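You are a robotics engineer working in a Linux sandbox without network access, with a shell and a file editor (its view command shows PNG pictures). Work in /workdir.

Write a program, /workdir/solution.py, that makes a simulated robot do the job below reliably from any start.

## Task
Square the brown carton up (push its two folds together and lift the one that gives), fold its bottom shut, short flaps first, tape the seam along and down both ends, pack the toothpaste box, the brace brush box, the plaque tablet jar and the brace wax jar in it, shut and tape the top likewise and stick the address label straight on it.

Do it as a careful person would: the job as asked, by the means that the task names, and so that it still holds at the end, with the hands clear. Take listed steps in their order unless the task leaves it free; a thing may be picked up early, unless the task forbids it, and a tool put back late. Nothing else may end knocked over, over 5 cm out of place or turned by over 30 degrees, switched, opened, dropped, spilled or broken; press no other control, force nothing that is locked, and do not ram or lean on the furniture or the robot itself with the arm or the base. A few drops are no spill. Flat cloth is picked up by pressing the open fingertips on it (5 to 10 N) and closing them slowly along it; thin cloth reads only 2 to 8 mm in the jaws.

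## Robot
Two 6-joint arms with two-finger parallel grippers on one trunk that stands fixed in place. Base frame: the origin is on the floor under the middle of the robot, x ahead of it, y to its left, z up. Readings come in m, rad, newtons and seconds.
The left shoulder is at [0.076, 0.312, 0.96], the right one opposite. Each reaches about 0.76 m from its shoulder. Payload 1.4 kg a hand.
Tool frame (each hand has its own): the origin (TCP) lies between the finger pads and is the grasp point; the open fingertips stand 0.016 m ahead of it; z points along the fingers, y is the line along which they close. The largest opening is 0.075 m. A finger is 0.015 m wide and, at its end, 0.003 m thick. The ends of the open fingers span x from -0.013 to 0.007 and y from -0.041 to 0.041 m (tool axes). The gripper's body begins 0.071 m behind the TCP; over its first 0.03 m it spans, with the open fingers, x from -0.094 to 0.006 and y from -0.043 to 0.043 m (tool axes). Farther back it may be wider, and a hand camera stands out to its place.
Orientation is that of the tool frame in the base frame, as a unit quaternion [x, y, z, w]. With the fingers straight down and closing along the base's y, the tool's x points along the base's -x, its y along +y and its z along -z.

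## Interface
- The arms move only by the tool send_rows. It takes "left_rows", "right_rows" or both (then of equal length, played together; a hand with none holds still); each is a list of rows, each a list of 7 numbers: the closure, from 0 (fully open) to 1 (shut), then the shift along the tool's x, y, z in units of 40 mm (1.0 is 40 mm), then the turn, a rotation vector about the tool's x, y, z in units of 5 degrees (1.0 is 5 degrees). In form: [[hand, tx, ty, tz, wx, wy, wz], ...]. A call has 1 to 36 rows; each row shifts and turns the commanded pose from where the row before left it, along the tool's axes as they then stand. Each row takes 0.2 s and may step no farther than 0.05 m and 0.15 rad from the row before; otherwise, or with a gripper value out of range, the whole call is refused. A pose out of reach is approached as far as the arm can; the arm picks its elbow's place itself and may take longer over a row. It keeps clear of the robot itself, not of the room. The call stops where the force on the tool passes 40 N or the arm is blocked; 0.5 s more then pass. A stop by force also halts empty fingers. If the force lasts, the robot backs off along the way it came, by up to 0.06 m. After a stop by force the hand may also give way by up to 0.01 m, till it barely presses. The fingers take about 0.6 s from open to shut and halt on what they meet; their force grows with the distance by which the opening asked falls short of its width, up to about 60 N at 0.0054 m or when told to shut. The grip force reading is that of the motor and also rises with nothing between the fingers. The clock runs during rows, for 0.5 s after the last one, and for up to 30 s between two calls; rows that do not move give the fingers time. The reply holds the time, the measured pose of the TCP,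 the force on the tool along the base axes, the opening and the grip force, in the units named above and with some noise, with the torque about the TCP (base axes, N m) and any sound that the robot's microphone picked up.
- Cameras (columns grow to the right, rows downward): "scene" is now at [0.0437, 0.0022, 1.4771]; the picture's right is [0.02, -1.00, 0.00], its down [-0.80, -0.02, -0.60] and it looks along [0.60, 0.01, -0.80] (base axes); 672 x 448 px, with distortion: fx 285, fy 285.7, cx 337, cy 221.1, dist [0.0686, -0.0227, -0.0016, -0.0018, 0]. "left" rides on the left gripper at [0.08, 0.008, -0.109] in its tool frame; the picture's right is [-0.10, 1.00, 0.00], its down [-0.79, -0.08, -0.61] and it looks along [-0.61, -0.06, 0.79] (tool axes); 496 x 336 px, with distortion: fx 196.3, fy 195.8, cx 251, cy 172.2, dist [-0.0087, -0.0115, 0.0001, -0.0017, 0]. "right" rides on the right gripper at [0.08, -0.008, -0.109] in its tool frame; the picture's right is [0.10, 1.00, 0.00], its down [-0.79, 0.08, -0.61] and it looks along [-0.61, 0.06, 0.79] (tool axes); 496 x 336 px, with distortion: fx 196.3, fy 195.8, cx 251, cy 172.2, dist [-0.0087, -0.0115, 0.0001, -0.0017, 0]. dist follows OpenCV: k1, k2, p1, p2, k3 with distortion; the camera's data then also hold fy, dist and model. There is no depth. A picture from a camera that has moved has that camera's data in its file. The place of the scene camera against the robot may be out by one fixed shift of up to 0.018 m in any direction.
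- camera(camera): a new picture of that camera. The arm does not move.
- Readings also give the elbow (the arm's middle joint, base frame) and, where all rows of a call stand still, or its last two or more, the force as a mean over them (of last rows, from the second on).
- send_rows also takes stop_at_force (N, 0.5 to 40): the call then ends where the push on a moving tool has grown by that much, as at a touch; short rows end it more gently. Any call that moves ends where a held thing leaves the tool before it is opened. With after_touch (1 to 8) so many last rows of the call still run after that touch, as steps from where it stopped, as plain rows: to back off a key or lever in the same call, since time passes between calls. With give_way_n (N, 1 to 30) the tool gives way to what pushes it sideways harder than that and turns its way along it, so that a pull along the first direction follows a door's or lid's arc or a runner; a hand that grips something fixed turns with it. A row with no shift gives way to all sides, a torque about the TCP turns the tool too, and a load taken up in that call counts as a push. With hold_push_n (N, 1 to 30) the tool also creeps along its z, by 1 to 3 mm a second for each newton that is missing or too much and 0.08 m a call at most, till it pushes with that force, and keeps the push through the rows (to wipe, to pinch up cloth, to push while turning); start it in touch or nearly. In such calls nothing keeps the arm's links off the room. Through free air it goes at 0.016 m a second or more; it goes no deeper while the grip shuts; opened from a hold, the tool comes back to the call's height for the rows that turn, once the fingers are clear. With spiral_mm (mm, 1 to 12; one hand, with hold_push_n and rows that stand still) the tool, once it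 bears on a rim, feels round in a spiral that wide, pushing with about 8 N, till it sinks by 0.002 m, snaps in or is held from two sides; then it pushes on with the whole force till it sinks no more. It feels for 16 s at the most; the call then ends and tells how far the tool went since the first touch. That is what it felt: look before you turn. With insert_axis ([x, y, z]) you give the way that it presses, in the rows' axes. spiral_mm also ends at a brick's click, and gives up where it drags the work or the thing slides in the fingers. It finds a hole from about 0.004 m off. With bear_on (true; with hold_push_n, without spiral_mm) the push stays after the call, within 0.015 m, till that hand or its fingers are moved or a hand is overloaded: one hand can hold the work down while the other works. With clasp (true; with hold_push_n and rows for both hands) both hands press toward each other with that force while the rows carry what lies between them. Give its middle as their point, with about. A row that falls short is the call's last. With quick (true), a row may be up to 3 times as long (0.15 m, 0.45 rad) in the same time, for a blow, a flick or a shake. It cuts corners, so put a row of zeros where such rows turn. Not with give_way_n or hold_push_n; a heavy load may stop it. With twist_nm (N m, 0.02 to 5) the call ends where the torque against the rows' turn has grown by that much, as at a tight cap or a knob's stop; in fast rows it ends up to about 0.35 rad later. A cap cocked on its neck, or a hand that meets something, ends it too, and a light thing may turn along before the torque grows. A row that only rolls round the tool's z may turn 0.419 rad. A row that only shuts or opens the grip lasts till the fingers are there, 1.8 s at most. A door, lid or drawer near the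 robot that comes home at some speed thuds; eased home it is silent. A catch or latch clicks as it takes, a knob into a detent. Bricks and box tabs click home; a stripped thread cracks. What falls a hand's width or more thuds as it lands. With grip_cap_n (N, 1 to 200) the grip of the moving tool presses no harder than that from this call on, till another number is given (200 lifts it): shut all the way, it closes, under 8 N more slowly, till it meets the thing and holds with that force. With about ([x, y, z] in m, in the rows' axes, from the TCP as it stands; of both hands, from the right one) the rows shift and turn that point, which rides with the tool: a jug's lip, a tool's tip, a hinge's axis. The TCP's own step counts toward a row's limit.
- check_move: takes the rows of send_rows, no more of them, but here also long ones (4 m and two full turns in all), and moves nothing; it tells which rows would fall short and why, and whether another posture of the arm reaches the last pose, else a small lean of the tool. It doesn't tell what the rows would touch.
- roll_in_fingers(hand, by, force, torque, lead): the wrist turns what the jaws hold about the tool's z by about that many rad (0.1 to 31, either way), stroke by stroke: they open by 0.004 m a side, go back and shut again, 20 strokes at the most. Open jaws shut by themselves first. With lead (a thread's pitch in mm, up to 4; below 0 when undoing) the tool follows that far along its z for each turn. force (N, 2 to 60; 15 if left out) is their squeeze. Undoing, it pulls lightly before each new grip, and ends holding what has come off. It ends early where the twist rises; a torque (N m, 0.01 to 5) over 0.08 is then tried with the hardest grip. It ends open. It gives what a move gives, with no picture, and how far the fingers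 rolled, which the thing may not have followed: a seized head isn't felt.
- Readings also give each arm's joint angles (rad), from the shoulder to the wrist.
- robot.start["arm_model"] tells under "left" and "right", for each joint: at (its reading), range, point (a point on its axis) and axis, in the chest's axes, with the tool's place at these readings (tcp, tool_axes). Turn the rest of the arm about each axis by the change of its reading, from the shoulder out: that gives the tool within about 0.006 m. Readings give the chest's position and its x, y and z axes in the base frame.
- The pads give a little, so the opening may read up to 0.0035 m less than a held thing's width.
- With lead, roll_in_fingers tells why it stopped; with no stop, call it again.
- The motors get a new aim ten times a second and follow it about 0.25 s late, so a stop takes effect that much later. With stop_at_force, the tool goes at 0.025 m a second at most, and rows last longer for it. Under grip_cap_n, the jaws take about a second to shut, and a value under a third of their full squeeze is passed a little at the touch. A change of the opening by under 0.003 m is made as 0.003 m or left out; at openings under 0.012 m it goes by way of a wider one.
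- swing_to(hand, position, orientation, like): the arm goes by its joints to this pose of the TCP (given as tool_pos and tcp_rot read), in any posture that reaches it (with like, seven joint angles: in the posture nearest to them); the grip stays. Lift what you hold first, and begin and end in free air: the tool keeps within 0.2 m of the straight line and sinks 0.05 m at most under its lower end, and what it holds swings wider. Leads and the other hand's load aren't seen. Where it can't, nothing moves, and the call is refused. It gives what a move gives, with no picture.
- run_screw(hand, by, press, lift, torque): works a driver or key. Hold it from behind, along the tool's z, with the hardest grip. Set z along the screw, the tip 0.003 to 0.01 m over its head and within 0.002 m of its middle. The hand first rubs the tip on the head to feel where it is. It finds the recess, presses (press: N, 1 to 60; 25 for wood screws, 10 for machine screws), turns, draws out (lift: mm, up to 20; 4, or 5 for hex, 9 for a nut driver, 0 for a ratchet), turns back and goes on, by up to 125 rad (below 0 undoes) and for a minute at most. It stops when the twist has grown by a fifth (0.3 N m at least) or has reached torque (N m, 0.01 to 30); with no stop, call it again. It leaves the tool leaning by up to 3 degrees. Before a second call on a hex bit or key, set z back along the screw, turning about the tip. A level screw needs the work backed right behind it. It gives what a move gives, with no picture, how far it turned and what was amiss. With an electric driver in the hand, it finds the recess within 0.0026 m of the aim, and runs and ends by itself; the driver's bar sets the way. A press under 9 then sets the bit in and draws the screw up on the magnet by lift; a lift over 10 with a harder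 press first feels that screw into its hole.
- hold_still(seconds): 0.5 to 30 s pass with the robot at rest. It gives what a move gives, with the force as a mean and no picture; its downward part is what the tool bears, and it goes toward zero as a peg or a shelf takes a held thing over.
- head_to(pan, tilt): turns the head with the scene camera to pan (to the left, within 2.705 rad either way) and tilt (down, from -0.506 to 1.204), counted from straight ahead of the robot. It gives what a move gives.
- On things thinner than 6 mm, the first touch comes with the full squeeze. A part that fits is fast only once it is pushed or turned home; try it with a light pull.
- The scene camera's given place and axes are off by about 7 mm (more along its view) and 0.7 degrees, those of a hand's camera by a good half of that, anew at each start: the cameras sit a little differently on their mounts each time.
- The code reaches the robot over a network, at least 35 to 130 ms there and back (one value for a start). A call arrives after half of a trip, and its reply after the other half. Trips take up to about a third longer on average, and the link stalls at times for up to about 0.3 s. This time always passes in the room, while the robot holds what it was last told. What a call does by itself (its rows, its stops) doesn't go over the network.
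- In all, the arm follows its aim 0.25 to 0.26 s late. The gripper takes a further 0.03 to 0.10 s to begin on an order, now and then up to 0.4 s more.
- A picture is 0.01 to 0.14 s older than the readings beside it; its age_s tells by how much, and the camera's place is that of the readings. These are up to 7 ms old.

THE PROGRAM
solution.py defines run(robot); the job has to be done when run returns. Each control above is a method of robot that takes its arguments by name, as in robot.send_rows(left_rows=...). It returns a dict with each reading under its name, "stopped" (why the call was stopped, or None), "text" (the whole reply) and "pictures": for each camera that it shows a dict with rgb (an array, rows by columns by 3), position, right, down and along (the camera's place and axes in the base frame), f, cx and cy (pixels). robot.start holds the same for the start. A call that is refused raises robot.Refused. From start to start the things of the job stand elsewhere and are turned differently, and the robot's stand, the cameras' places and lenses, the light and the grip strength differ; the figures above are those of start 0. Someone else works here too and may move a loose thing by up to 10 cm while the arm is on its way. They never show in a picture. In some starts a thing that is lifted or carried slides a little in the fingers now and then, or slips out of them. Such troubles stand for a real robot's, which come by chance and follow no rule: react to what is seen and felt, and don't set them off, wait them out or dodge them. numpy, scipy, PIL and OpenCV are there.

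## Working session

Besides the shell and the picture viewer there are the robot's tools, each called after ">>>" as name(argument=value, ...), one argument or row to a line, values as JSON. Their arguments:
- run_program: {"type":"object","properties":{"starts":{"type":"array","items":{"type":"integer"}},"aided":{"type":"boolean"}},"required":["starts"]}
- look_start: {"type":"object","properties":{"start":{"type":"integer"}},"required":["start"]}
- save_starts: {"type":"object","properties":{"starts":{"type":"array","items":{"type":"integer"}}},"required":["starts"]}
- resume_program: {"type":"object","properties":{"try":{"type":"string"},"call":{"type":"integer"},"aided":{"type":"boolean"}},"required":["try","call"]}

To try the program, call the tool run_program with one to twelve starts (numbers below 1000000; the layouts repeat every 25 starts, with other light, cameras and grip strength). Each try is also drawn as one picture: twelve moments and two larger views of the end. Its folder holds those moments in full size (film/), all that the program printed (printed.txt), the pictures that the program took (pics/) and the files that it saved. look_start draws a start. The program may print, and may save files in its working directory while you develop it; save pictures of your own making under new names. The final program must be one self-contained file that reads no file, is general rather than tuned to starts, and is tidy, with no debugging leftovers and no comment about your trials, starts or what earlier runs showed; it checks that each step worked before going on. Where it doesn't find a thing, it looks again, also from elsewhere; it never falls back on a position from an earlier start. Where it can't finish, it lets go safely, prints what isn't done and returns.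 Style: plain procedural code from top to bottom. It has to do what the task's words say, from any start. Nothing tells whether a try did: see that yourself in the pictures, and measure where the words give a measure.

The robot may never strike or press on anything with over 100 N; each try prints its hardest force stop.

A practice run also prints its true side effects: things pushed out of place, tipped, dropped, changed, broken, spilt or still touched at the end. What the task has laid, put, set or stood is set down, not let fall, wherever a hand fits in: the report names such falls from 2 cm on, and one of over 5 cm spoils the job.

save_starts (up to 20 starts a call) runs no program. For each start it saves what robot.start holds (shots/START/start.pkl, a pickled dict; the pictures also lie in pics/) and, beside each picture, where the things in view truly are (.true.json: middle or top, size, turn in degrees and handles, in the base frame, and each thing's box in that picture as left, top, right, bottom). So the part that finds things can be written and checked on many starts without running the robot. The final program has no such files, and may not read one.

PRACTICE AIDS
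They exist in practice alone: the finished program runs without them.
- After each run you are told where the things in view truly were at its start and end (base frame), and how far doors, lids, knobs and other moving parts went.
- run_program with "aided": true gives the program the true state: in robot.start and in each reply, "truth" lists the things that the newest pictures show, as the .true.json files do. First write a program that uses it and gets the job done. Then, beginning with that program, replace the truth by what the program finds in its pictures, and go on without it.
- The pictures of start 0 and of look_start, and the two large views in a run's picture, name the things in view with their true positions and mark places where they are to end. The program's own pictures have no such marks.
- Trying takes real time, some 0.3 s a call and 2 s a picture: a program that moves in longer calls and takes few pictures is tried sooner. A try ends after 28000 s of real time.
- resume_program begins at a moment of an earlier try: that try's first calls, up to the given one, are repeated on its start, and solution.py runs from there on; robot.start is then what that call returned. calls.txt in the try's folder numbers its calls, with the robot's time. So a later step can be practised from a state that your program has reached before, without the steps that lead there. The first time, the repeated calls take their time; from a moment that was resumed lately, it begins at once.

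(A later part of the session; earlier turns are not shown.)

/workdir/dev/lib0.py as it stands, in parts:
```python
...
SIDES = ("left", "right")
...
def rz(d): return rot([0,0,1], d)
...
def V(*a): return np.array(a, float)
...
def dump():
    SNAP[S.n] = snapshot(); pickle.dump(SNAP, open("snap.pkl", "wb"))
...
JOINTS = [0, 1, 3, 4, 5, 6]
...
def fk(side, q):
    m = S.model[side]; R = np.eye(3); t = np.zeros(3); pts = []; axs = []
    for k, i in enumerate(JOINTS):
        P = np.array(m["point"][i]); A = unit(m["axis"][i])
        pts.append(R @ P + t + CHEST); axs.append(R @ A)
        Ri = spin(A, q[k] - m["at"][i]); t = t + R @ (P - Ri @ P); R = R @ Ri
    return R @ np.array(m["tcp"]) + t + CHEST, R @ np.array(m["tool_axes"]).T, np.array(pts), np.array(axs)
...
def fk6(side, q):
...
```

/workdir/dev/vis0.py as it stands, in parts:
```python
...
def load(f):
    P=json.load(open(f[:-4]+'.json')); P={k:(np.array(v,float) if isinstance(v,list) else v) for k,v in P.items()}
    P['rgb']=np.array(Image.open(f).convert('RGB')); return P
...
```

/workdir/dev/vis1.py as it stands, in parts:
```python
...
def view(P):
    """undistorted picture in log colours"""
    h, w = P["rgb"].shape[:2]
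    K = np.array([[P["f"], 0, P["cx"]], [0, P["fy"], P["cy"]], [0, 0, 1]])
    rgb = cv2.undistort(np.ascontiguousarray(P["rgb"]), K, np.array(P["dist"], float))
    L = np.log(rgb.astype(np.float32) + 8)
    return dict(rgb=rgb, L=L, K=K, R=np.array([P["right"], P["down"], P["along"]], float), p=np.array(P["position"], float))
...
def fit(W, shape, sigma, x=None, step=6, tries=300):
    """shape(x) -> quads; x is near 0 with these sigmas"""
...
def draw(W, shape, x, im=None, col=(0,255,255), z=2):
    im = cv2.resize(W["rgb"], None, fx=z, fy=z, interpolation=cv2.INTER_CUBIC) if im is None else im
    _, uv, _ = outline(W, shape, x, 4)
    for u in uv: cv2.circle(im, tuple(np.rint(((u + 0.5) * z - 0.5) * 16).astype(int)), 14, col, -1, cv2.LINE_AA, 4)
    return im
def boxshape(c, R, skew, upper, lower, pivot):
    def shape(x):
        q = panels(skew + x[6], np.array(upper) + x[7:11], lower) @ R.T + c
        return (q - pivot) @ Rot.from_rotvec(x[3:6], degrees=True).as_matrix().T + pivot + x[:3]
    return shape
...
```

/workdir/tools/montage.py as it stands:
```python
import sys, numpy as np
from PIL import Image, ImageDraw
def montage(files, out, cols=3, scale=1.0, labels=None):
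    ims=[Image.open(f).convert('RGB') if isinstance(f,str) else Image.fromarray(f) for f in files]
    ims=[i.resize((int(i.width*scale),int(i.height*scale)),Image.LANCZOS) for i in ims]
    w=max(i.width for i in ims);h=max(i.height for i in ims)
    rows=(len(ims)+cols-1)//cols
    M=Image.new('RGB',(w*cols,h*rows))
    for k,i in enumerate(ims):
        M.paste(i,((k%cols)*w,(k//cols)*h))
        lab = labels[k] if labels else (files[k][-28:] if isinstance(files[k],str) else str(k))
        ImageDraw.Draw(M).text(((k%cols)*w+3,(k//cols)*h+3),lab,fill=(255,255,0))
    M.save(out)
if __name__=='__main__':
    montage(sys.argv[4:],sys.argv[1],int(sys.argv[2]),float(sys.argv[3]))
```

```bash
cd /workdir && cat > tmp/c1.py <<'E'
import sys; sys.path[:0]=['/workdir/dev','/workdir/tools']
from vis1 import *
from montage import montage
np.set_printoptions(precision=1,suppress=True,linewidth=200)
D=pickle.load(open('runs/062_start1/cal.pkl','rb')); out=[]; res=[]
for k,d in enumerate(D):
    W=view(d['P']); p,R=d['pose']; t=p+R[:,2]*0.016
    sh=boxshape(V(0.4428,-0.001,0.792),rz(57),87.3,[-1,84,-1.3,86.7],90,t)
    x,sc,q=fit(W,sh,[0.012,0.012,0.008,3.5,3.5,3.5,0.1,0.1,0.1,0.1,0.1])
    qq=np.array(d['q'])[JOINTS]; a,Q,pts,axs=fk6(d['side'],qq); J=np.vstack([np.cross(axs,t-pts).T,axs.T])
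    e=-np.r_[x[:3],np.radians(x[3:6])]; dq=np.degrees(np.linalg.solve(J,e))
    res.append(dict(side=d['side'],q=qq,e=e,J=J,dirn=d['dirn'],pose=d['pose'],qual=q,t=t))
    print(k,d['side'][0],np.rint(np.degrees(qq)).astype(int),d['dirn'],'dp',-x[:3]*1000,'dr',-x[3:6],'dq',dq,round(q,2), 'fk',np.rint(1000*(a-p)))
    if k%4==0: out.append(draw(W,sh,x,draw(W,sh,x*0,col=(255,0,0))))
montage(out,'tmp/m.png',4,0.5); pickle.dump(res,open('tmp/res.pkl','wb'))
E
python3 tmp/c1.py
```

```text
0 l [ 41   7  97  47  86 -83] [-1 -1 -1 -1 -1  1] dp [ -0.1   7.5 -11.8] dr [ 4.4  1.2 -0. ] dq [ 0.3  2.3 -1.4  3.   2.4 -1. ] 0.55 fk [-0.  0. -0.]
1 l [ 40   6  97  47  86 -83] [ 1  1  1  1  1 -1] dp [  1.9   8.7 -11.4] dr [4.4 1.4 0.2] dq [-0.1  2.5 -1.9  3.4  2.2 -1.1] 0.56 fk [0. 0. 0.]
2 l [ 63  17  91  49 121 -83] [ 1  1  1 -1 -1  1] dp [ 5.1  9.8 -5.7] dr [ 4.8 -0.2  0. ] dq [-0.6  1.6 -0.7  2.4  2.  -1.7] 0.45 fk [-0. -0. -0.]
3 l [ 63  17  92  48 120 -82] [-1 -1 -1  1  1 -1] dp [ 2.7  8.9 -5.9] dr [ 4.7 -0.4 -0.3] dq [-0.2  1.3 -0.2  2.   2.2 -1.6] 0.46 fk [-0. -1.  0.]
4 l [ 16   4 102  55  62  68] [-1  1 -1 -1 -1 -1] dp [ -0.1   3.7 -11.5] dr [ 4.   2.9 -0.2] dq [ 0.7  3.  -2.9  4.   3.1 -0.6] 0.53 fk [-0.  0. -0.]
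5 l [ 16   4 102  55  62  68] [ 1 -1  1  1  1  1] dp [  0.6   5.7 -12. ] dr [ 3.8  2.7 -0.1] dq [ 0.3  2.9 -2.6  3.8  2.9 -0.9] 0.57 fk [ 0. -0. -0.]
6 l [ 37   1 118   6  89 -51] [-1 -1  1  1 -1  1] dp [  0.3   5.4 -16.7] dr [3.9 1.5 1. ] dq [ 0.5  2.1 -0.8  2.2  2.5 -0.9] 0.57 fk [ 0.  0. -0.]
7 l [ 37   1 118   7  89 -50] [ 1  1 -1 -1  1 -1] dp [  1.2   7.3 -16. ] dr [3.8 1.6 1.2] dq [ 0.2  2.  -0.8  2.4  2.3 -0.9] 0.59 fk [ 0. -0. -0.]
8 l [ 32   3 125  -9  82  57] [-1 -1 -1  1  1  1] dp [  3.    5.2 -20.2] dr [3.9 2.2 1.2] dq [ 0.1  2.1 -1.3  3.4  2.2 -1.3] 0.6 fk [0. 0. 0.]
9 l [ 32   2 124  -9  82  57] [ 1  1  1 -1 -1 -1] dp [  2.9   8.8 -19.7] dr [3.3 2.1 1.3] dq [-0.5  1.5 -0.4  2.6  1.5 -1.1] 0.56 fk [0. 0. 0.]
10 l [ 26  -3 131  -8  72  63] [ 1 -1 -1 -1  1  1] dp [  8.2   6.6 -18.1] dr [3.2 3.5 0.9] dq [-1.   3.2 -2.9  4.6  0.6 -1.2] 0.6 fk [ 0.  0. -0.]
11 l [ 26  -4 131  -8  72  63] [-1  1  1  1 -1 -1] dp [  7.1   2.5 -18.8] dr [3.7 2.9 1.2] dq [ 0.2  3.1 -2.6  4.2  2.2 -1.2] 0.56 fk [-0. -0.  0.]
12 l [ 56  21  82  43 120  87] [ 1 -1  1  1  1 -1] dp [  5.1  10.  -14.3] dr [6.  0.1 0.7] dq [ 0.   3.1 -2.9  4.2  3.1 -1.4] 0.47 fk [ 0. -0.  1.]
13 l [ 56  21  82  43 120  87] [-1  1 -1 -1 -1  1] dp [  3.6   8.7 -15. ] dr [6.  0.1 0.3] dq [ 0.2  3.  -2.6  3.8  3.  -1.6] 0.45 fk [-0.  0. -1.]
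14 l [  8   8 115  23  43  74] [ 1  1  1 -1 -1  1] dp [  3.5  -0.7 -13.7] dr [4.1 2.8 0.9] dq [ 1.1  1.9 -2.7  4.5  4.2 -0.6] 0.56 fk [-0.  0. -0.]
15 l [  8   9 116  23  42  75] [-1 -1 -1  1  1 -1] dp [  2.5  -1.6 -14.3] dr [3.8 2.7 0.6] dq [ 1.1  1.9 -2.3  4.   3.8 -0.5] 0.57 fk [ 0.  0. -0.]
16 l [ 14   1 107  42  63  71] [ 1  1 -1  1  1  1] dp [  1.8   3.6 -13.8] dr [4.  3.  0.4] dq [ 0.7  2.9 -2.8  4.   3.3 -0.7] 0.54 fk [ 0. -0. -0.]
17 l [ 14   2 107  42  63  71] [-1 -1  1 -1 -1 -1] dp [  1.    2.5 -13.4] dr [3.9 3.2 0.2] dq [ 0.8  3.1 -3.1  4.4  3.2 -0.7] 0.55 fk [-0.  0. -0.]
18 l [ 68  17  96  38 132 -54] [-1  1  1 -1  1 -1] dp [ 4.2  7.9 -3.9] dr [ 4.9 -0.7 -0. ] dq [-0.3  1.4 -0.5  2.   2.  -2. ] 0.54 fk [0. 0. 0.]
19 l [ 67  17  96  38 132 -54] [ 1 -1 -1  1 -1  1] dp [ 5.6  8.4 -4.5] dr [ 5.1 -0.7  0.3] dq [-0.5  1.8 -0.7  2.   2.2 -1.9] 0.51 fk [-0.  0. -0.]
20 l [ 46  -8 116  38 120  24] [-1 -1 -1 -1 -1 -1] dp [ 1.7 10.2 -7. ] dr [4.9 0.9 0.5] dq [-0.   2.3 -1.1  2.3  2.6 -1.3] 0.69 fk [ 0. -0.  0.]
21 l [ 45  -8 115  38 119  24] [1 1 1 1 1 1] dp [ 3.  10.5 -7.3] dr [4.7 1.  0.4] dq [-0.4  2.3 -1.1  2.1  2.2 -1.7] 0.75 fk [-0.  0.  0.]
22 r [ 54  -2 120  20 117 105] [ 1  1  1 -1 -1  1] dp [ -4.9  -4.3 -13.2] dr [-3.5  1.7  3.1] dq [-0.8  0.5  0.3  1.3 -2.1 -3.8] 0.72 fk [-0.  0.  0.]
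23 r [ 54  -2 120  19 117 105] [-1 -1 -1  1  1 -1] dp [ -5.7  -3.1 -13.3] dr [-3.5  1.8  3.3] dq [-0.6  0.6  0.1  1.5 -2.2 -3.8] 0.75 fk [-0.  0. -1.]
24 r [ 20   1 139 -23  65  88] [ 1 -1  1  1 -1  1] dp [ -2.6  -4.2 -11.1] dr [-1.8  1.2  2.8] dq [-1.6  1.4 -1.2  2.9 -3.4 -3.5] 0.58 fk [-0.  1.  0.]
25 r [ 20   0 140 -23  65  88] [-1  1 -1 -1  1 -1] dp [ -8.   -0.5 -10.6] dr [-2.   0.6  2.6] dq [-0.3  0.3  0.1  2.1 -1.8 -3.1] 0.56 fk [ 0. -0. -1.]
26 r [ 35  -7 134  -9  83 -61] [-1  1 -1  1 -1 -1] dp [ -0.8  -5.4 -14.2] dr [-2.7  0.6  3.1] dq [-1.8  0.7  1.   0.8 -3.5 -3.9] 0.58 fk [-0.  0.  0.]
27 r [ 34  -7 133  -9  82 -62] [ 1 -1  1 -1  1  1] dp [  1.8  -8.4 -14.4] dr [-2.3  0.8  3.4] dq [-2.9  0.9  0.8  0.9 -4.9 -4.3] 0.58 fk [ 0. -0.  0.]
28 r [ 47  33  58  66 101  22] [-1 -1  1 -1 -1  1] dp [ -8.2 -10.   -6.3] dr [-2.3  2.2  3.3] dq [-0.4 -0.5  1.5  1.5 -1.5 -3.4] 0.57 fk [ 0. -0. -0.]
29 r [ 47  32  58  65 100  22] [ 1  1 -1  1  1 -1] dp [ -8.6 -10.5  -6.9] dr [-2.4  1.6  2.9] dq [-0.2 -1.   2.5  0.8 -0.8 -3. ] 0.53 fk [0. 0. 0.]
30 r [ 28 -14 118  43  67 -96] [-1  1 -1 -1 -1  1] dp [-0.9 -6.4 -9.7] dr [-0.7  0.1  3.9] dq [-2.5  0.5  1.2  1.1 -3.  -6.2] 0.54 fk [-0. -0.  0.]
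31 r [ 28 -14 118  43  66 -96] [ 1 -1  1  1  1 -1] dp [-0.1 -8.5 -9.5] dr [-0.4  0.   3.7] dq [-3.   0.4  1.3  1.1 -3.3 -6.4] 0.57 fk [-0. -0. -0.]
32 r [ 35   4 106  30  85 -23] [-1 -1  1  1  1 -1] dp [ -6.2 -10.3  -8.5] dr [-1.7  1.1  3.6] dq [-1.4 -0.7  1.6  1.3 -2.7 -4.3] 0.64 fk [ 0. -0. -0.]
33 r [ 35   3 107  30  85 -24] [ 1  1 -1 -1 -1  1] dp [ -5.1 -12.2  -8.4] dr [-1.7  1.2  3.1] dq [-1.7 -0.6  1.5  1.4 -2.5 -4.1] 0.61 fk [ 0. -0. -0.]
34 r [ 24  24  76  52  71 -55] [-1 -1  1 -1 -1  1] dp [-4.  -6.8 -5.7] dr [-0.7  1.2  3.3] dq [-1.   0.6 -0.2  2.4 -1.8 -4.2] 0.62 fk [-0. -0. -0.]
35 r [ 24  24  76  52  70 -54] [ 1  1 -1  1  1 -1] dp [-3.2 -8.8 -5.7] dr [-0.7  1.1  3. ] dq [-1.3  0.4  0.   2.2 -1.8 -4.1] 0.61 fk [ 0. -0. -0.]
36 r [ 27  38  47  73  84 -10] [ 1 -1 -1 -1  1 -1] dp [-4.2 -8.1 -5.8] dr [-0.4  2.5  3.7] dq [-1.2  1.1 -1.1  2.8 -2.6 -4.3] 0.48 fk [-0. -0. -1.]
37 r [ 27  37  46  74  84 -10] [-1  1  1  1 -1  1] dp [-6.5 -6.4 -4.4] dr [-0.9  2.4  3.5] dq [-0.7  1.2 -1.7  3.4 -1.9 -3.8] 0.49 fk [-0. -0. -0.]
38 r [ 50  25  76  56 130  16] [-1 -1  1 -1 -1  1] dp [-5.4 -7.3 -8.8] dr [-2.9  3.2  2.7] dq [-0.4 -0.1  1.3  0.8 -1.8 -3.4] 0.53 fk [-0.  0. -0.]
39 r [ 50  25  76  56 130  17] [ 1  1 -1  1  1 -1] dp [-3.4 -9.8 -8.4] dr [-2.7  3.5  2.6] dq [-1.  -0.3  1.4  0.8 -2.2 -3.8] 0.51 fk [-0. -0. -0.]
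40 r [ 36  11  86  67  84 -31] [-1  1 -1  1 -1  1] dp [ -5.8 -11.1  -3. ] dr [-0.7  1.4  3.3] dq [-1.2 -1.   1.6  1.3 -1.5 -4.3] 0.68 fk [-0.  0.  1.]
41 r [ 36  12  85  68  84 -30] [ 1 -1  1 -1  1 -1] dp [ -5.  -12.   -2.7] dr [-0.7  1.4  3.1] dq [-1.4 -0.9  1.5  1.4 -1.5 -4.3] 0.7 fk [-0.  0. -1.]
42 r [ 39  36  56  74  89 -92] [ 1 -1 -1 -1  1 -1] dp [-0.9 -8.  -3.8] dr [-1.   1.5  2.8] dq [-1.1 -0.1  0.5  1.4 -1.  -3.7] 0.53 fk [ 0. -0. -1.]
43 r [ 39  35  56  73  89 -92] [-1  1  1  1 -1  1] dp [-0.8 -5.  -1.7] dr [-2.1  2.4  3.1] dq [-0.7  2.5 -4.5  5.2 -0.9 -3.7] 0.54 fk [0. 0. 0.]
```

View /workdir/tmp/m.png

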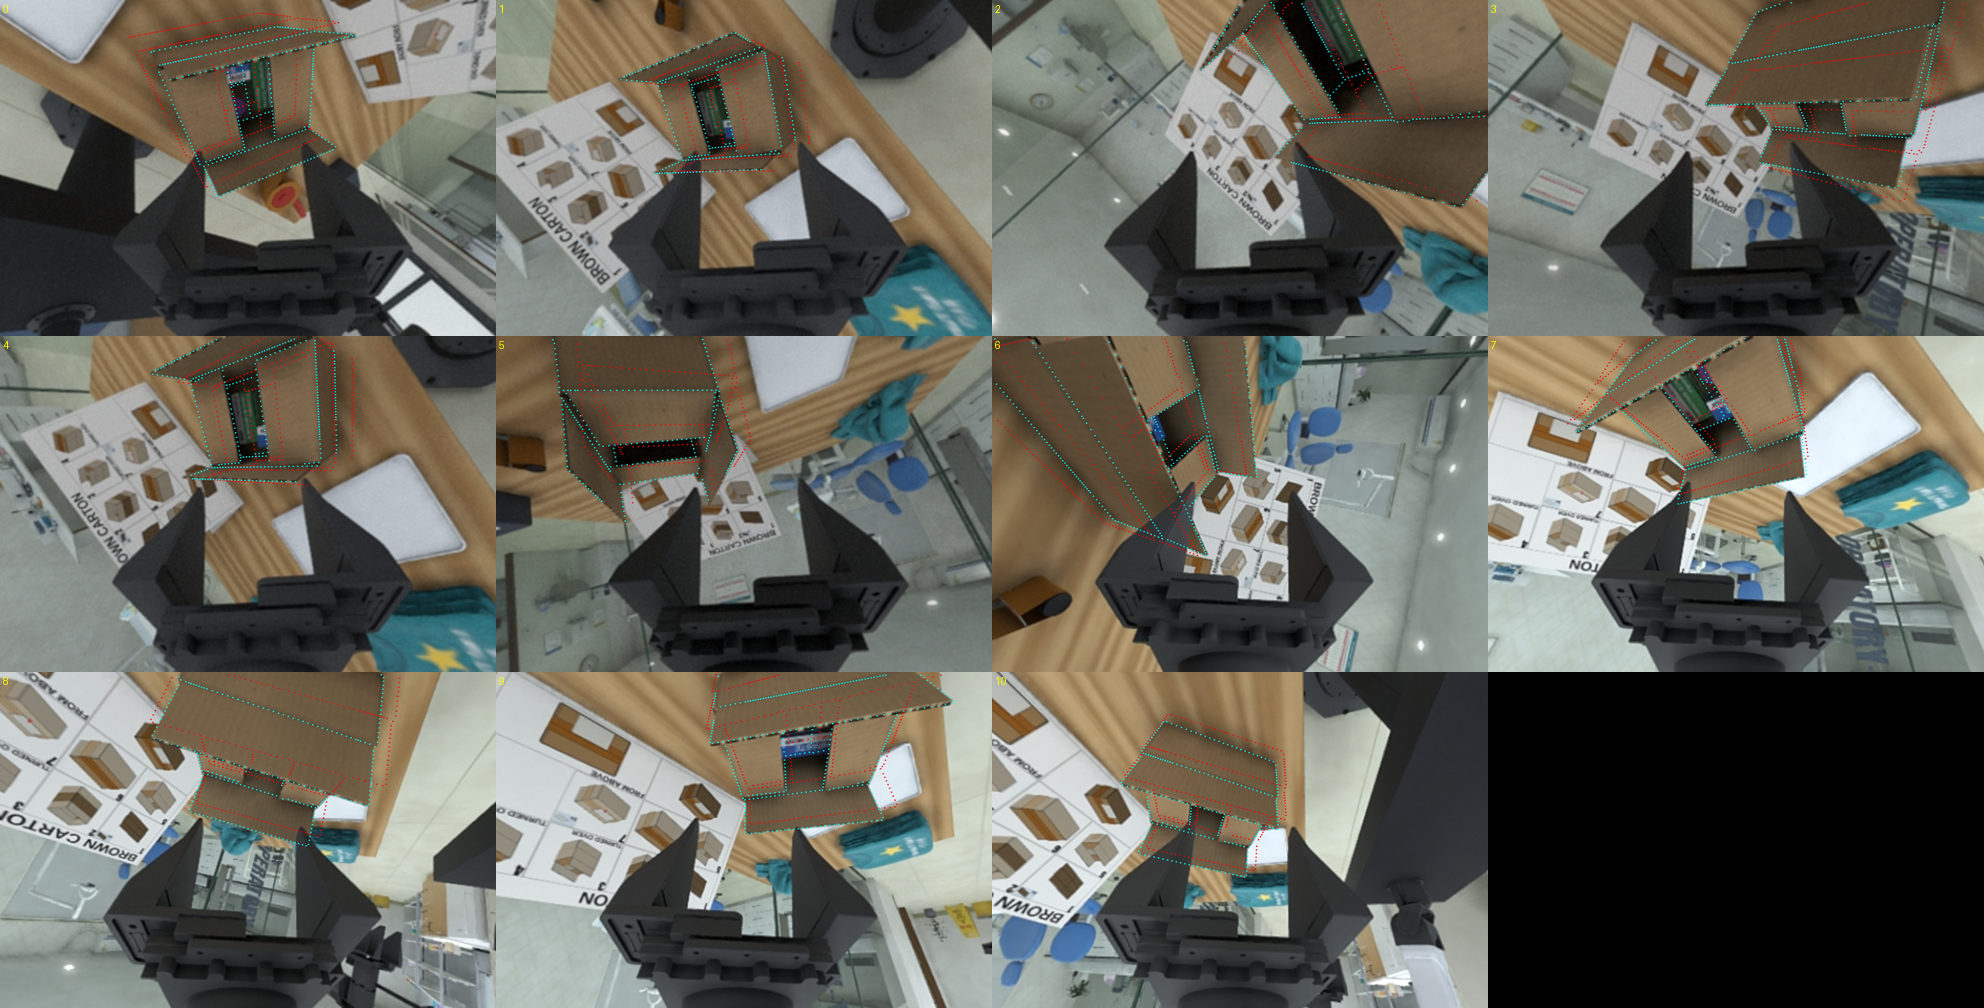

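```bash
cd /workdir && cat > tmp/c2.py <<'E'
import sys; sys.path[:0]=['/workdir/dev','/workdir/tools']
from lib0 import *
np.set_printoptions(precision=2,suppress=True,linewidth=200)
res=pickle.load(open('tmp/res.pkl','rb'))
def sk(v): return np.array([[0,-v[2],v[1]],[v[2],0,-v[0]],[-v[1],v[0],0]])
def grav(side,q):
    a,Q,pts,axs=fk6(side,q); g=V(0,0,-9.8)
    ms=[(1.3,(pts[1]+pts[2])/2,1),(0.9,(pts[2]+pts[3])/2,2),(0.45,pts[3],2),(0.4,pts[4],3),(0.7,a+Q@V(-0.035,0,-0.1),5)]
    return np.array([sum(np.cross(axs[j],c-pts[j])@g*m for m,c,k in ms if k>=j) for j in range(6)])
for side in SIDES:
  for use in ("o","om","omp","ompg","ompgb","ompgbt"):
    A=[];y=[];sg=[]
    for r in res:
        if r['side']!=side: continue
        J=r['J']; R=r['pose'][1]; cam=r['pose'][0]+R@V(0.08,0,-0.109); cols=[J]; sg=[np.radians(3)]*6
        if 'm' in use: cols+=[np.vstack([R,np.zeros((3,3))]),np.vstack([-sk(r['t']-cam)@R,R])]; sg+=[0.004]*3+[np.radians(0.4)]*3
        if 'p' in use: cols+=[J*r['dirn']]; sg+=[np.radians(0.5)]*6
        if 'g' in use: cols+=[J*grav(side,r['q'])]; sg+=[np.radians(0.3)]*3+[np.radians(1)]*3
        if 'b' in use: cols+=[np.vstack([np.eye(3),np.zeros((3,3))])]; sg+=[0.005]*3
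        if 't' in use: cols+=[np.vstack([np.zeros((3,3)),R])]; sg+=[np.radians(2)]*3
        w=np.array([1000]*3+[57.3/0.3]*3)[:,None]
        A.append(np.hstack(cols)*w); y.append(r['e']*w[:,0])
    A=np.vstack(A);y=np.concatenate(y);sg=np.array(sg)
    x=np.linalg.solve(A.T@A+np.diag(1/sg**2),A.T@y); e=(y-A@x).reshape(-1,6)
    sc=np.where(np.isin(sg,[0.004,0.005]),1000,57.3)
    print(side,use,'rms mm',e[:,:3].std(0),'deg',e[:,3:].std(0)*0.3,'\n    ',x*sc)
E
python3 tmp/c2.py
```

```text
left o rms mm [1.78 2.3  1.09] deg [0.52 0.32 0.21] 
     [ 0.12  2.38 -1.73  3.32  2.51 -1.01]
left om rms mm [1.73 1.84 0.83] deg [0.4  0.31 0.28] 
     [ 0.03  2.07 -1.71  3.63  2.36 -1.08  0.82 -1.41  2.63 -0.27 -0.23  0.05]
left omp rms mm [1.62 1.64 0.83] deg [0.4  0.31 0.27] 
     [ 0.03  2.07 -1.71  3.63  2.36 -1.08  0.82 -1.41  2.63 -0.27 -0.23  0.05 -0.13 -0.01 -0.01 -0.02 -0.02 -0.03]
left ompg rms mm [1.31 1.49 0.5 ] deg [0.46 0.29 0.28] 
     [ 0.03  1.97 -1.79  3.11  2.36 -1.08  0.58 -1.46  3.34 -0.24 -0.3   0.05 -0.13 -0.02 -0.01 -0.02 -0.01 -0.03  0.   -0.    0.01  0.94 -0.37  0.15]
left ompgb rms mm [1.05 1.03 0.76] deg [0.31 0.29 0.26] 
     [ 0.65  0.38 -1.22  2.19  2.65 -0.64 -0.18 -1.19  0.14 -0.21 -0.27  0.04 -0.13 -0.02 -0.01 -0.02 -0.02 -0.03  0.    0.08  0.38  0.2   0.12  0.64  8.88 -1.67  4.12]
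left ompgbt rms mm [1.05 1.03 0.75] deg [0.31 0.29 0.27] 
     [ 0.64  0.4  -1.21  2.19  2.64 -0.37 -0.7  -0.54 -0.17  0.   -0.03  0.02 -0.13 -0.02 -0.01 -0.02 -0.02 -0.03  0.    0.08  0.38  0.2   0.1   0.64  8.83 -1.65  4.14 -0.22 -0.25  0.3 ]
right o rms mm [2.68 3.09 2.16] deg [0.42 0.51 0.37] 
     [-0.95  0.19  0.46  1.8  -1.78 -3.76]
right om rms mm [1.58 1.93 2.11] deg [0.4  0.52 0.38] 
     [-0.88  0.54  0.09  1.7  -1.75 -3.66  3.44  0.27 -1.54 -0.08  0.06 -0.08]
right omp rms mm [1.38 1.63 2.1 ] deg [0.39 0.52 0.38] 
     [-0.88  0.53  0.09  1.7  -1.75 -3.66  3.44  0.27 -1.53 -0.08  0.06 -0.08 -0.16 -0.03 -0.02  0.02 -0.06  0.03]
right ompg rms mm [1.34 1.65 1.23] deg [0.51 0.48 0.39] 
     [-0.93  1.06 -0.36  1.51 -1.82 -3.71  3.61  0.53 -1.25 -0.09  0.13 -0.08 -0.16 -0.03 -0.02  0.02 -0.06  0.03  0.   -0.07  0.06  0.45  0.33 -0.9 ]
right ompgb rms mm [1.09 0.95 0.98] deg [0.31 0.37 0.35] 
     [ 0.38 -1.07  0.32  2.47 -1.4  -2.7   3.56  0.98 -4.05  0.15  0.07 -0.07 -0.16 -0.03 -0.02  0.01 -0.06  0.03  0.    0.05  0.02  0.27  0.65 -0.5  11.36 -3.53 -7.07]
right ompgbt rms mm [1.09 0.95 0.98] deg [0.32 0.37 0.35] 
     [ 0.38 -1.07  0.31  2.47 -1.4  -1.82  3.66  0.05 -4.    0.    0.03 -0.04 -0.16 -0.03 -0.02  0.01 -0.06  0.03  0.    0.05  0.02  0.27  0.64 -0.5  11.36 -3.53 -7.07  0.15  0.05 -0.92]
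```

```bash
cd /workdir
python3 - <<'E'
import pickle,json,numpy as np
np.set_printoptions(precision=4,suppress=True,linewidth=200)
for n in range(0,20):
    s=pickle.load(open(f'/workdir/shots/{n}/start.pkl','rb'))
    T={t['name']:t for t in json.load(open(f'/workdir/shots/{n}/pics/000_scene.true.json'))['things']}
    g=lambda k:(np.round(np.array(T[k]['centre'][:2])*1000).astype(int).tolist()+[int(T[k]['yaw'])]) if k in T else None
    if n==0: print([k for k in s if k!='pictures']); print(s['arm_model']['left'])
    print(n,s['chest position'],s['head pan, tilt'],s['pictures']['scene']['position'],'tray',g('white goods tray'),T.get('white goods tray',{}).get('foot_top_z'),'c',g('brown carton'),'gun',g('red tape gun'),'feed',g('label feeder'),T['brown carton']['size'])
E
```

```text
['stopped', 'text', 't', 'left_tool_pos', 'left_tcp_rot', 'left_contact_force', 'left_wrist_torque', 'left_gripper_width', 'left_grip_force', 'left_joint angles', 'left_elbow', 'right_tool_pos', 'right_tcp_rot', 'right_contact_force', 'right_wrist_torque', 'right_gripper_width', 'right_grip_force', 'right_joint angles', 'right_elbow', 'chest position', 'chest axes', 'head pan, tilt', 'arm_model']
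{'at': [-0.67073, 0.07435, 0.0, 1.64148, 1.41668, 1.58005, -0.66741], 'range': [[-2.58309, 3.01942], [-1.53589, 2.05949], [0.0, 0.0], [0.03491, 3.05433], [-1.53589, 1.53589], [0.03491, 3.10669], [-2.05949, 2.05949]], 'point': [[0.06, 0.3, -0.0409], [0.0757, 0.3124, 0.0], [0.0757, 0.3124, 0.0], [0.091, 0.3246, 0.2633], [0.2878, 0.4807, 0.2872], [0.3192, 0.5057, 0.2136], [0.2883, 0.4816, 0.1779]], 'axis': [[0.0, 0.0, -1.0], [-0.6215, 0.7834, 0.0], [0.0, 0.0, 0.0], [-0.6215, 0.7834, 0.0], [-0.6215, 0.7834, 0.0], [0.7834, 0.6215, 0.009], [-0.0013, -0.0128, 0.9999]], 'slides': [False, False, False, False, False, False, False], 'tcp': [0.2445, 0.4831, 0.0469], 'tool_axes': [[-1.0, -0.0033, -0.0014], [-0.0033, 0.9999, 0.0128], [0.0013, 0.0128, -0.9999]]}
0 [0.0, -0.0003, 0.96] [0.024, 0.927] [0.0437 0.0022 1.4771] tray None None c [487, 11, -85] gun None feed None [0.2, 0.101, 0.004]
1 [-0.0001, -0.0001, 0.9601] [-0.075, 1.201] [ 0.0192 -0.0049  1.4558] tray [461, 251, -91] [0.74, 0.751] c [454, 10, -90] gun [463, -299, 2] feed [483, -479, -99] [0.2, 0.101, 0.004]
2 [-0.0001, 0.0, 0.9602] [-0.115, 0.991] [ 0.038  -0.0097  1.4715] tray None None c [430, -12, -77] gun None feed None [0.2, 0.101, 0.004]
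3 [-0.0001, 0.0001, 0.96] [-0.18, 1.103] [ 0.0275 -0.0133  1.4625] tray None None c [452, 8, -101] gun None feed None [0.2, 0.101, 0.004]Traceback (most recent call last):
  File "<stdin>", line 8, in <module>
KeyError: 'brown carton'
```

```bash
cd /workdir && python3 - <<'E'
import pickle,json,glob,numpy as np
np.set_printoptions(precision=4,suppress=True,linewidth=200)
for n in range(0,20):
    s=pickle.load(open(f'/workdir/shots/{n}/start.pkl','rb')); T={}
    for f in glob.glob(f'shots/{n}/pics/*.true.json'): T.update({t['name']:t for t in json.load(open(f))['things']})
    g=lambda k:(np.round(np.array(T[k]['centre'][:2])*1000).astype(int).tolist()+[int(T[k]['yaw'])]) if k in T else None
    print(n,s['chest position'][2],s['arm_model']['right']['point'][0],'L',np.round(s['left_tool_pos'],2),'R',np.round(s['right_tool_pos'],2),'tray',g('white goods tray'),'c',g('brown carton'),'gun',g('red tape gun'),'feed',g('label feeder'),min(t['foot_top_z'][0] for t in T.values() if 'foot_top_z' in t and 'shirt' not in t['name']))
E
cat dev/starts.py | head -30
```

```text
0 0.96 [0.06, -0.3, -0.0409] L [0.24 0.48 1.01] R [ 0.26 -0.08  1.01] tray None c [487, 11, -85] gun None feed None 0.74
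1 0.9601 [0.06, -0.3, -0.0409] L [0.24 0.49 1.01] R [ 0.28 -0.44  1.01] tray [461, 251, -91] c [454, 10, -90] gun [463, -299, 2] feed [483, -479, -99] 0.74
2 0.9602 [0.06, -0.3, -0.0409] L [0.25 0.48 1.01] R [ 0.32 -0.1   0.96] tray None c [430, -12, -77] gun None feed None 0.74
3 0.96 [0.06, -0.3, -0.0409] L [0.24 0.48 0.98] R [ 0.26 -0.07  1.01] tray None c [452, 8, -101] gun None feed None 0.74
4 0.9601 [0.06, -0.3, -0.0409] L [0.21 0.51 1.01] R [ 0.27 -0.04  1.01] tray None c None gun [573, -198, -5] feed None 0.74
5 0.9601 [0.06, -0.3, -0.0409] L [0.24 0.48 1.01] R [ 0.31 -0.13  1.01] tray None c [494, 9, -80] gun [502, -303, -2] feed None 0.74
6 0.96 [0.06, -0.3, -0.0409] L [0.31 0.25 1.01] R [ 0.29 -0.41  1.  ] tray [460, 290, -90] c None gun [473, -280, 4] feed [541, -434, -87] 0.74
7 0.96 [0.06, -0.3, -0.0409] L [0.26 0.59 0.96] R [ 0.27 -0.05  0.96] tray None c [526, 94, -76] gun [545, -209, 3] feed None 0.74
8 0.9603 [0.06, -0.3, -0.0409] L [0.37 0.23 0.96] R [ 0.27 -0.04  0.95] tray [510, 290, -90] c [458, 38, -72] gun None feed None 0.74
9 0.9599 [0.06, -0.3, -0.0409] L [0.32 0.23 0.99] R [ 0.26 -0.09  0.99] tray [410, 240, -90] c [381, -7, -86] gun None feed None 0.74
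10 0.9599 [0.06, -0.3, -0.0409] L [0.23 0.5  1.01] R [ 0.26 -0.06  1.01] tray None c [496, 56, -79] gun [502, -260, 6] feed None 0.74
11 0.9599 [0.06, -0.3, -0.0409] L [0.24 0.49 1.01] R [ 0.26 -0.07  1.01] tray None c [465, 20, -90] gun [454, -288, 7] feed None 0.74
12 0.9601 [0.06, -0.3, -0.0409] L [0.24 0.48 0.98] R [ 0.35 -0.49  0.95] tray None c [408, -7, -94] gun [470, -320, -1] feed [440, -469, -92] 0.74
13 0.96 [0.06, -0.3, -0.0409] L [0.31 0.55 0.96] R [ 0.26 -0.09  1.  ] tray None c [471, -2, -81] gun None feed None 0.74
14 0.9601 [0.06, -0.3, -0.0409] L [0.25 0.48 0.98] R [ 0.32 -0.1   0.98] tray None c [505, 9, -85] gun None feed None 0.74
15 0.9599 [0.06, -0.3, -0.0409] L [0.24 0.48 1.01] R [ 0.28 -0.44  1.01] tray [510, 240, -90] c [515, 20, -90] gun [518, -315, 4] feed [463, -487, -92] 0.74
16 0.9602 [0.06, -0.3, -0.0409] L [0.34 0.25 1.01] R [ 0.27 -0.07  1.01] tray [410, 240, -90] c [415, 20, -90] gun None feed None 0.74
17 0.9601 [0.06, -0.3, -0.0409] L [0.26 0.46 1.  ] R [ 0.25 -0.1   1.01] tray None c [441, -41, -80] gun None feed None 0.74
18 0.9598 [0.06, -0.3, -0.0409] L [0.3  0.56 0.96] R [ 0.26 -0.08  1.02] tray None c [508, 19, -91] gun None feed None 0.74
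19 0.9601 [0.06, -0.3, -0.0409] L [0.24 0.48 1.01] R [ 0.28 -0.44  0.97] tray None c [371, -3, -84] gun [393, -344, -2] feed [441, -492, -92] 0.74
import json,glob,numpy as np
def truth(n):
    out={}
    for f in sorted(glob.glob(f'/workdir/shots/{n}/pics/*.true.json')):
        d=json.load(open(f))
        for t in (d if isinstance(d,list) else d.get('things',d)): out[t['name']]=t
    return out
```

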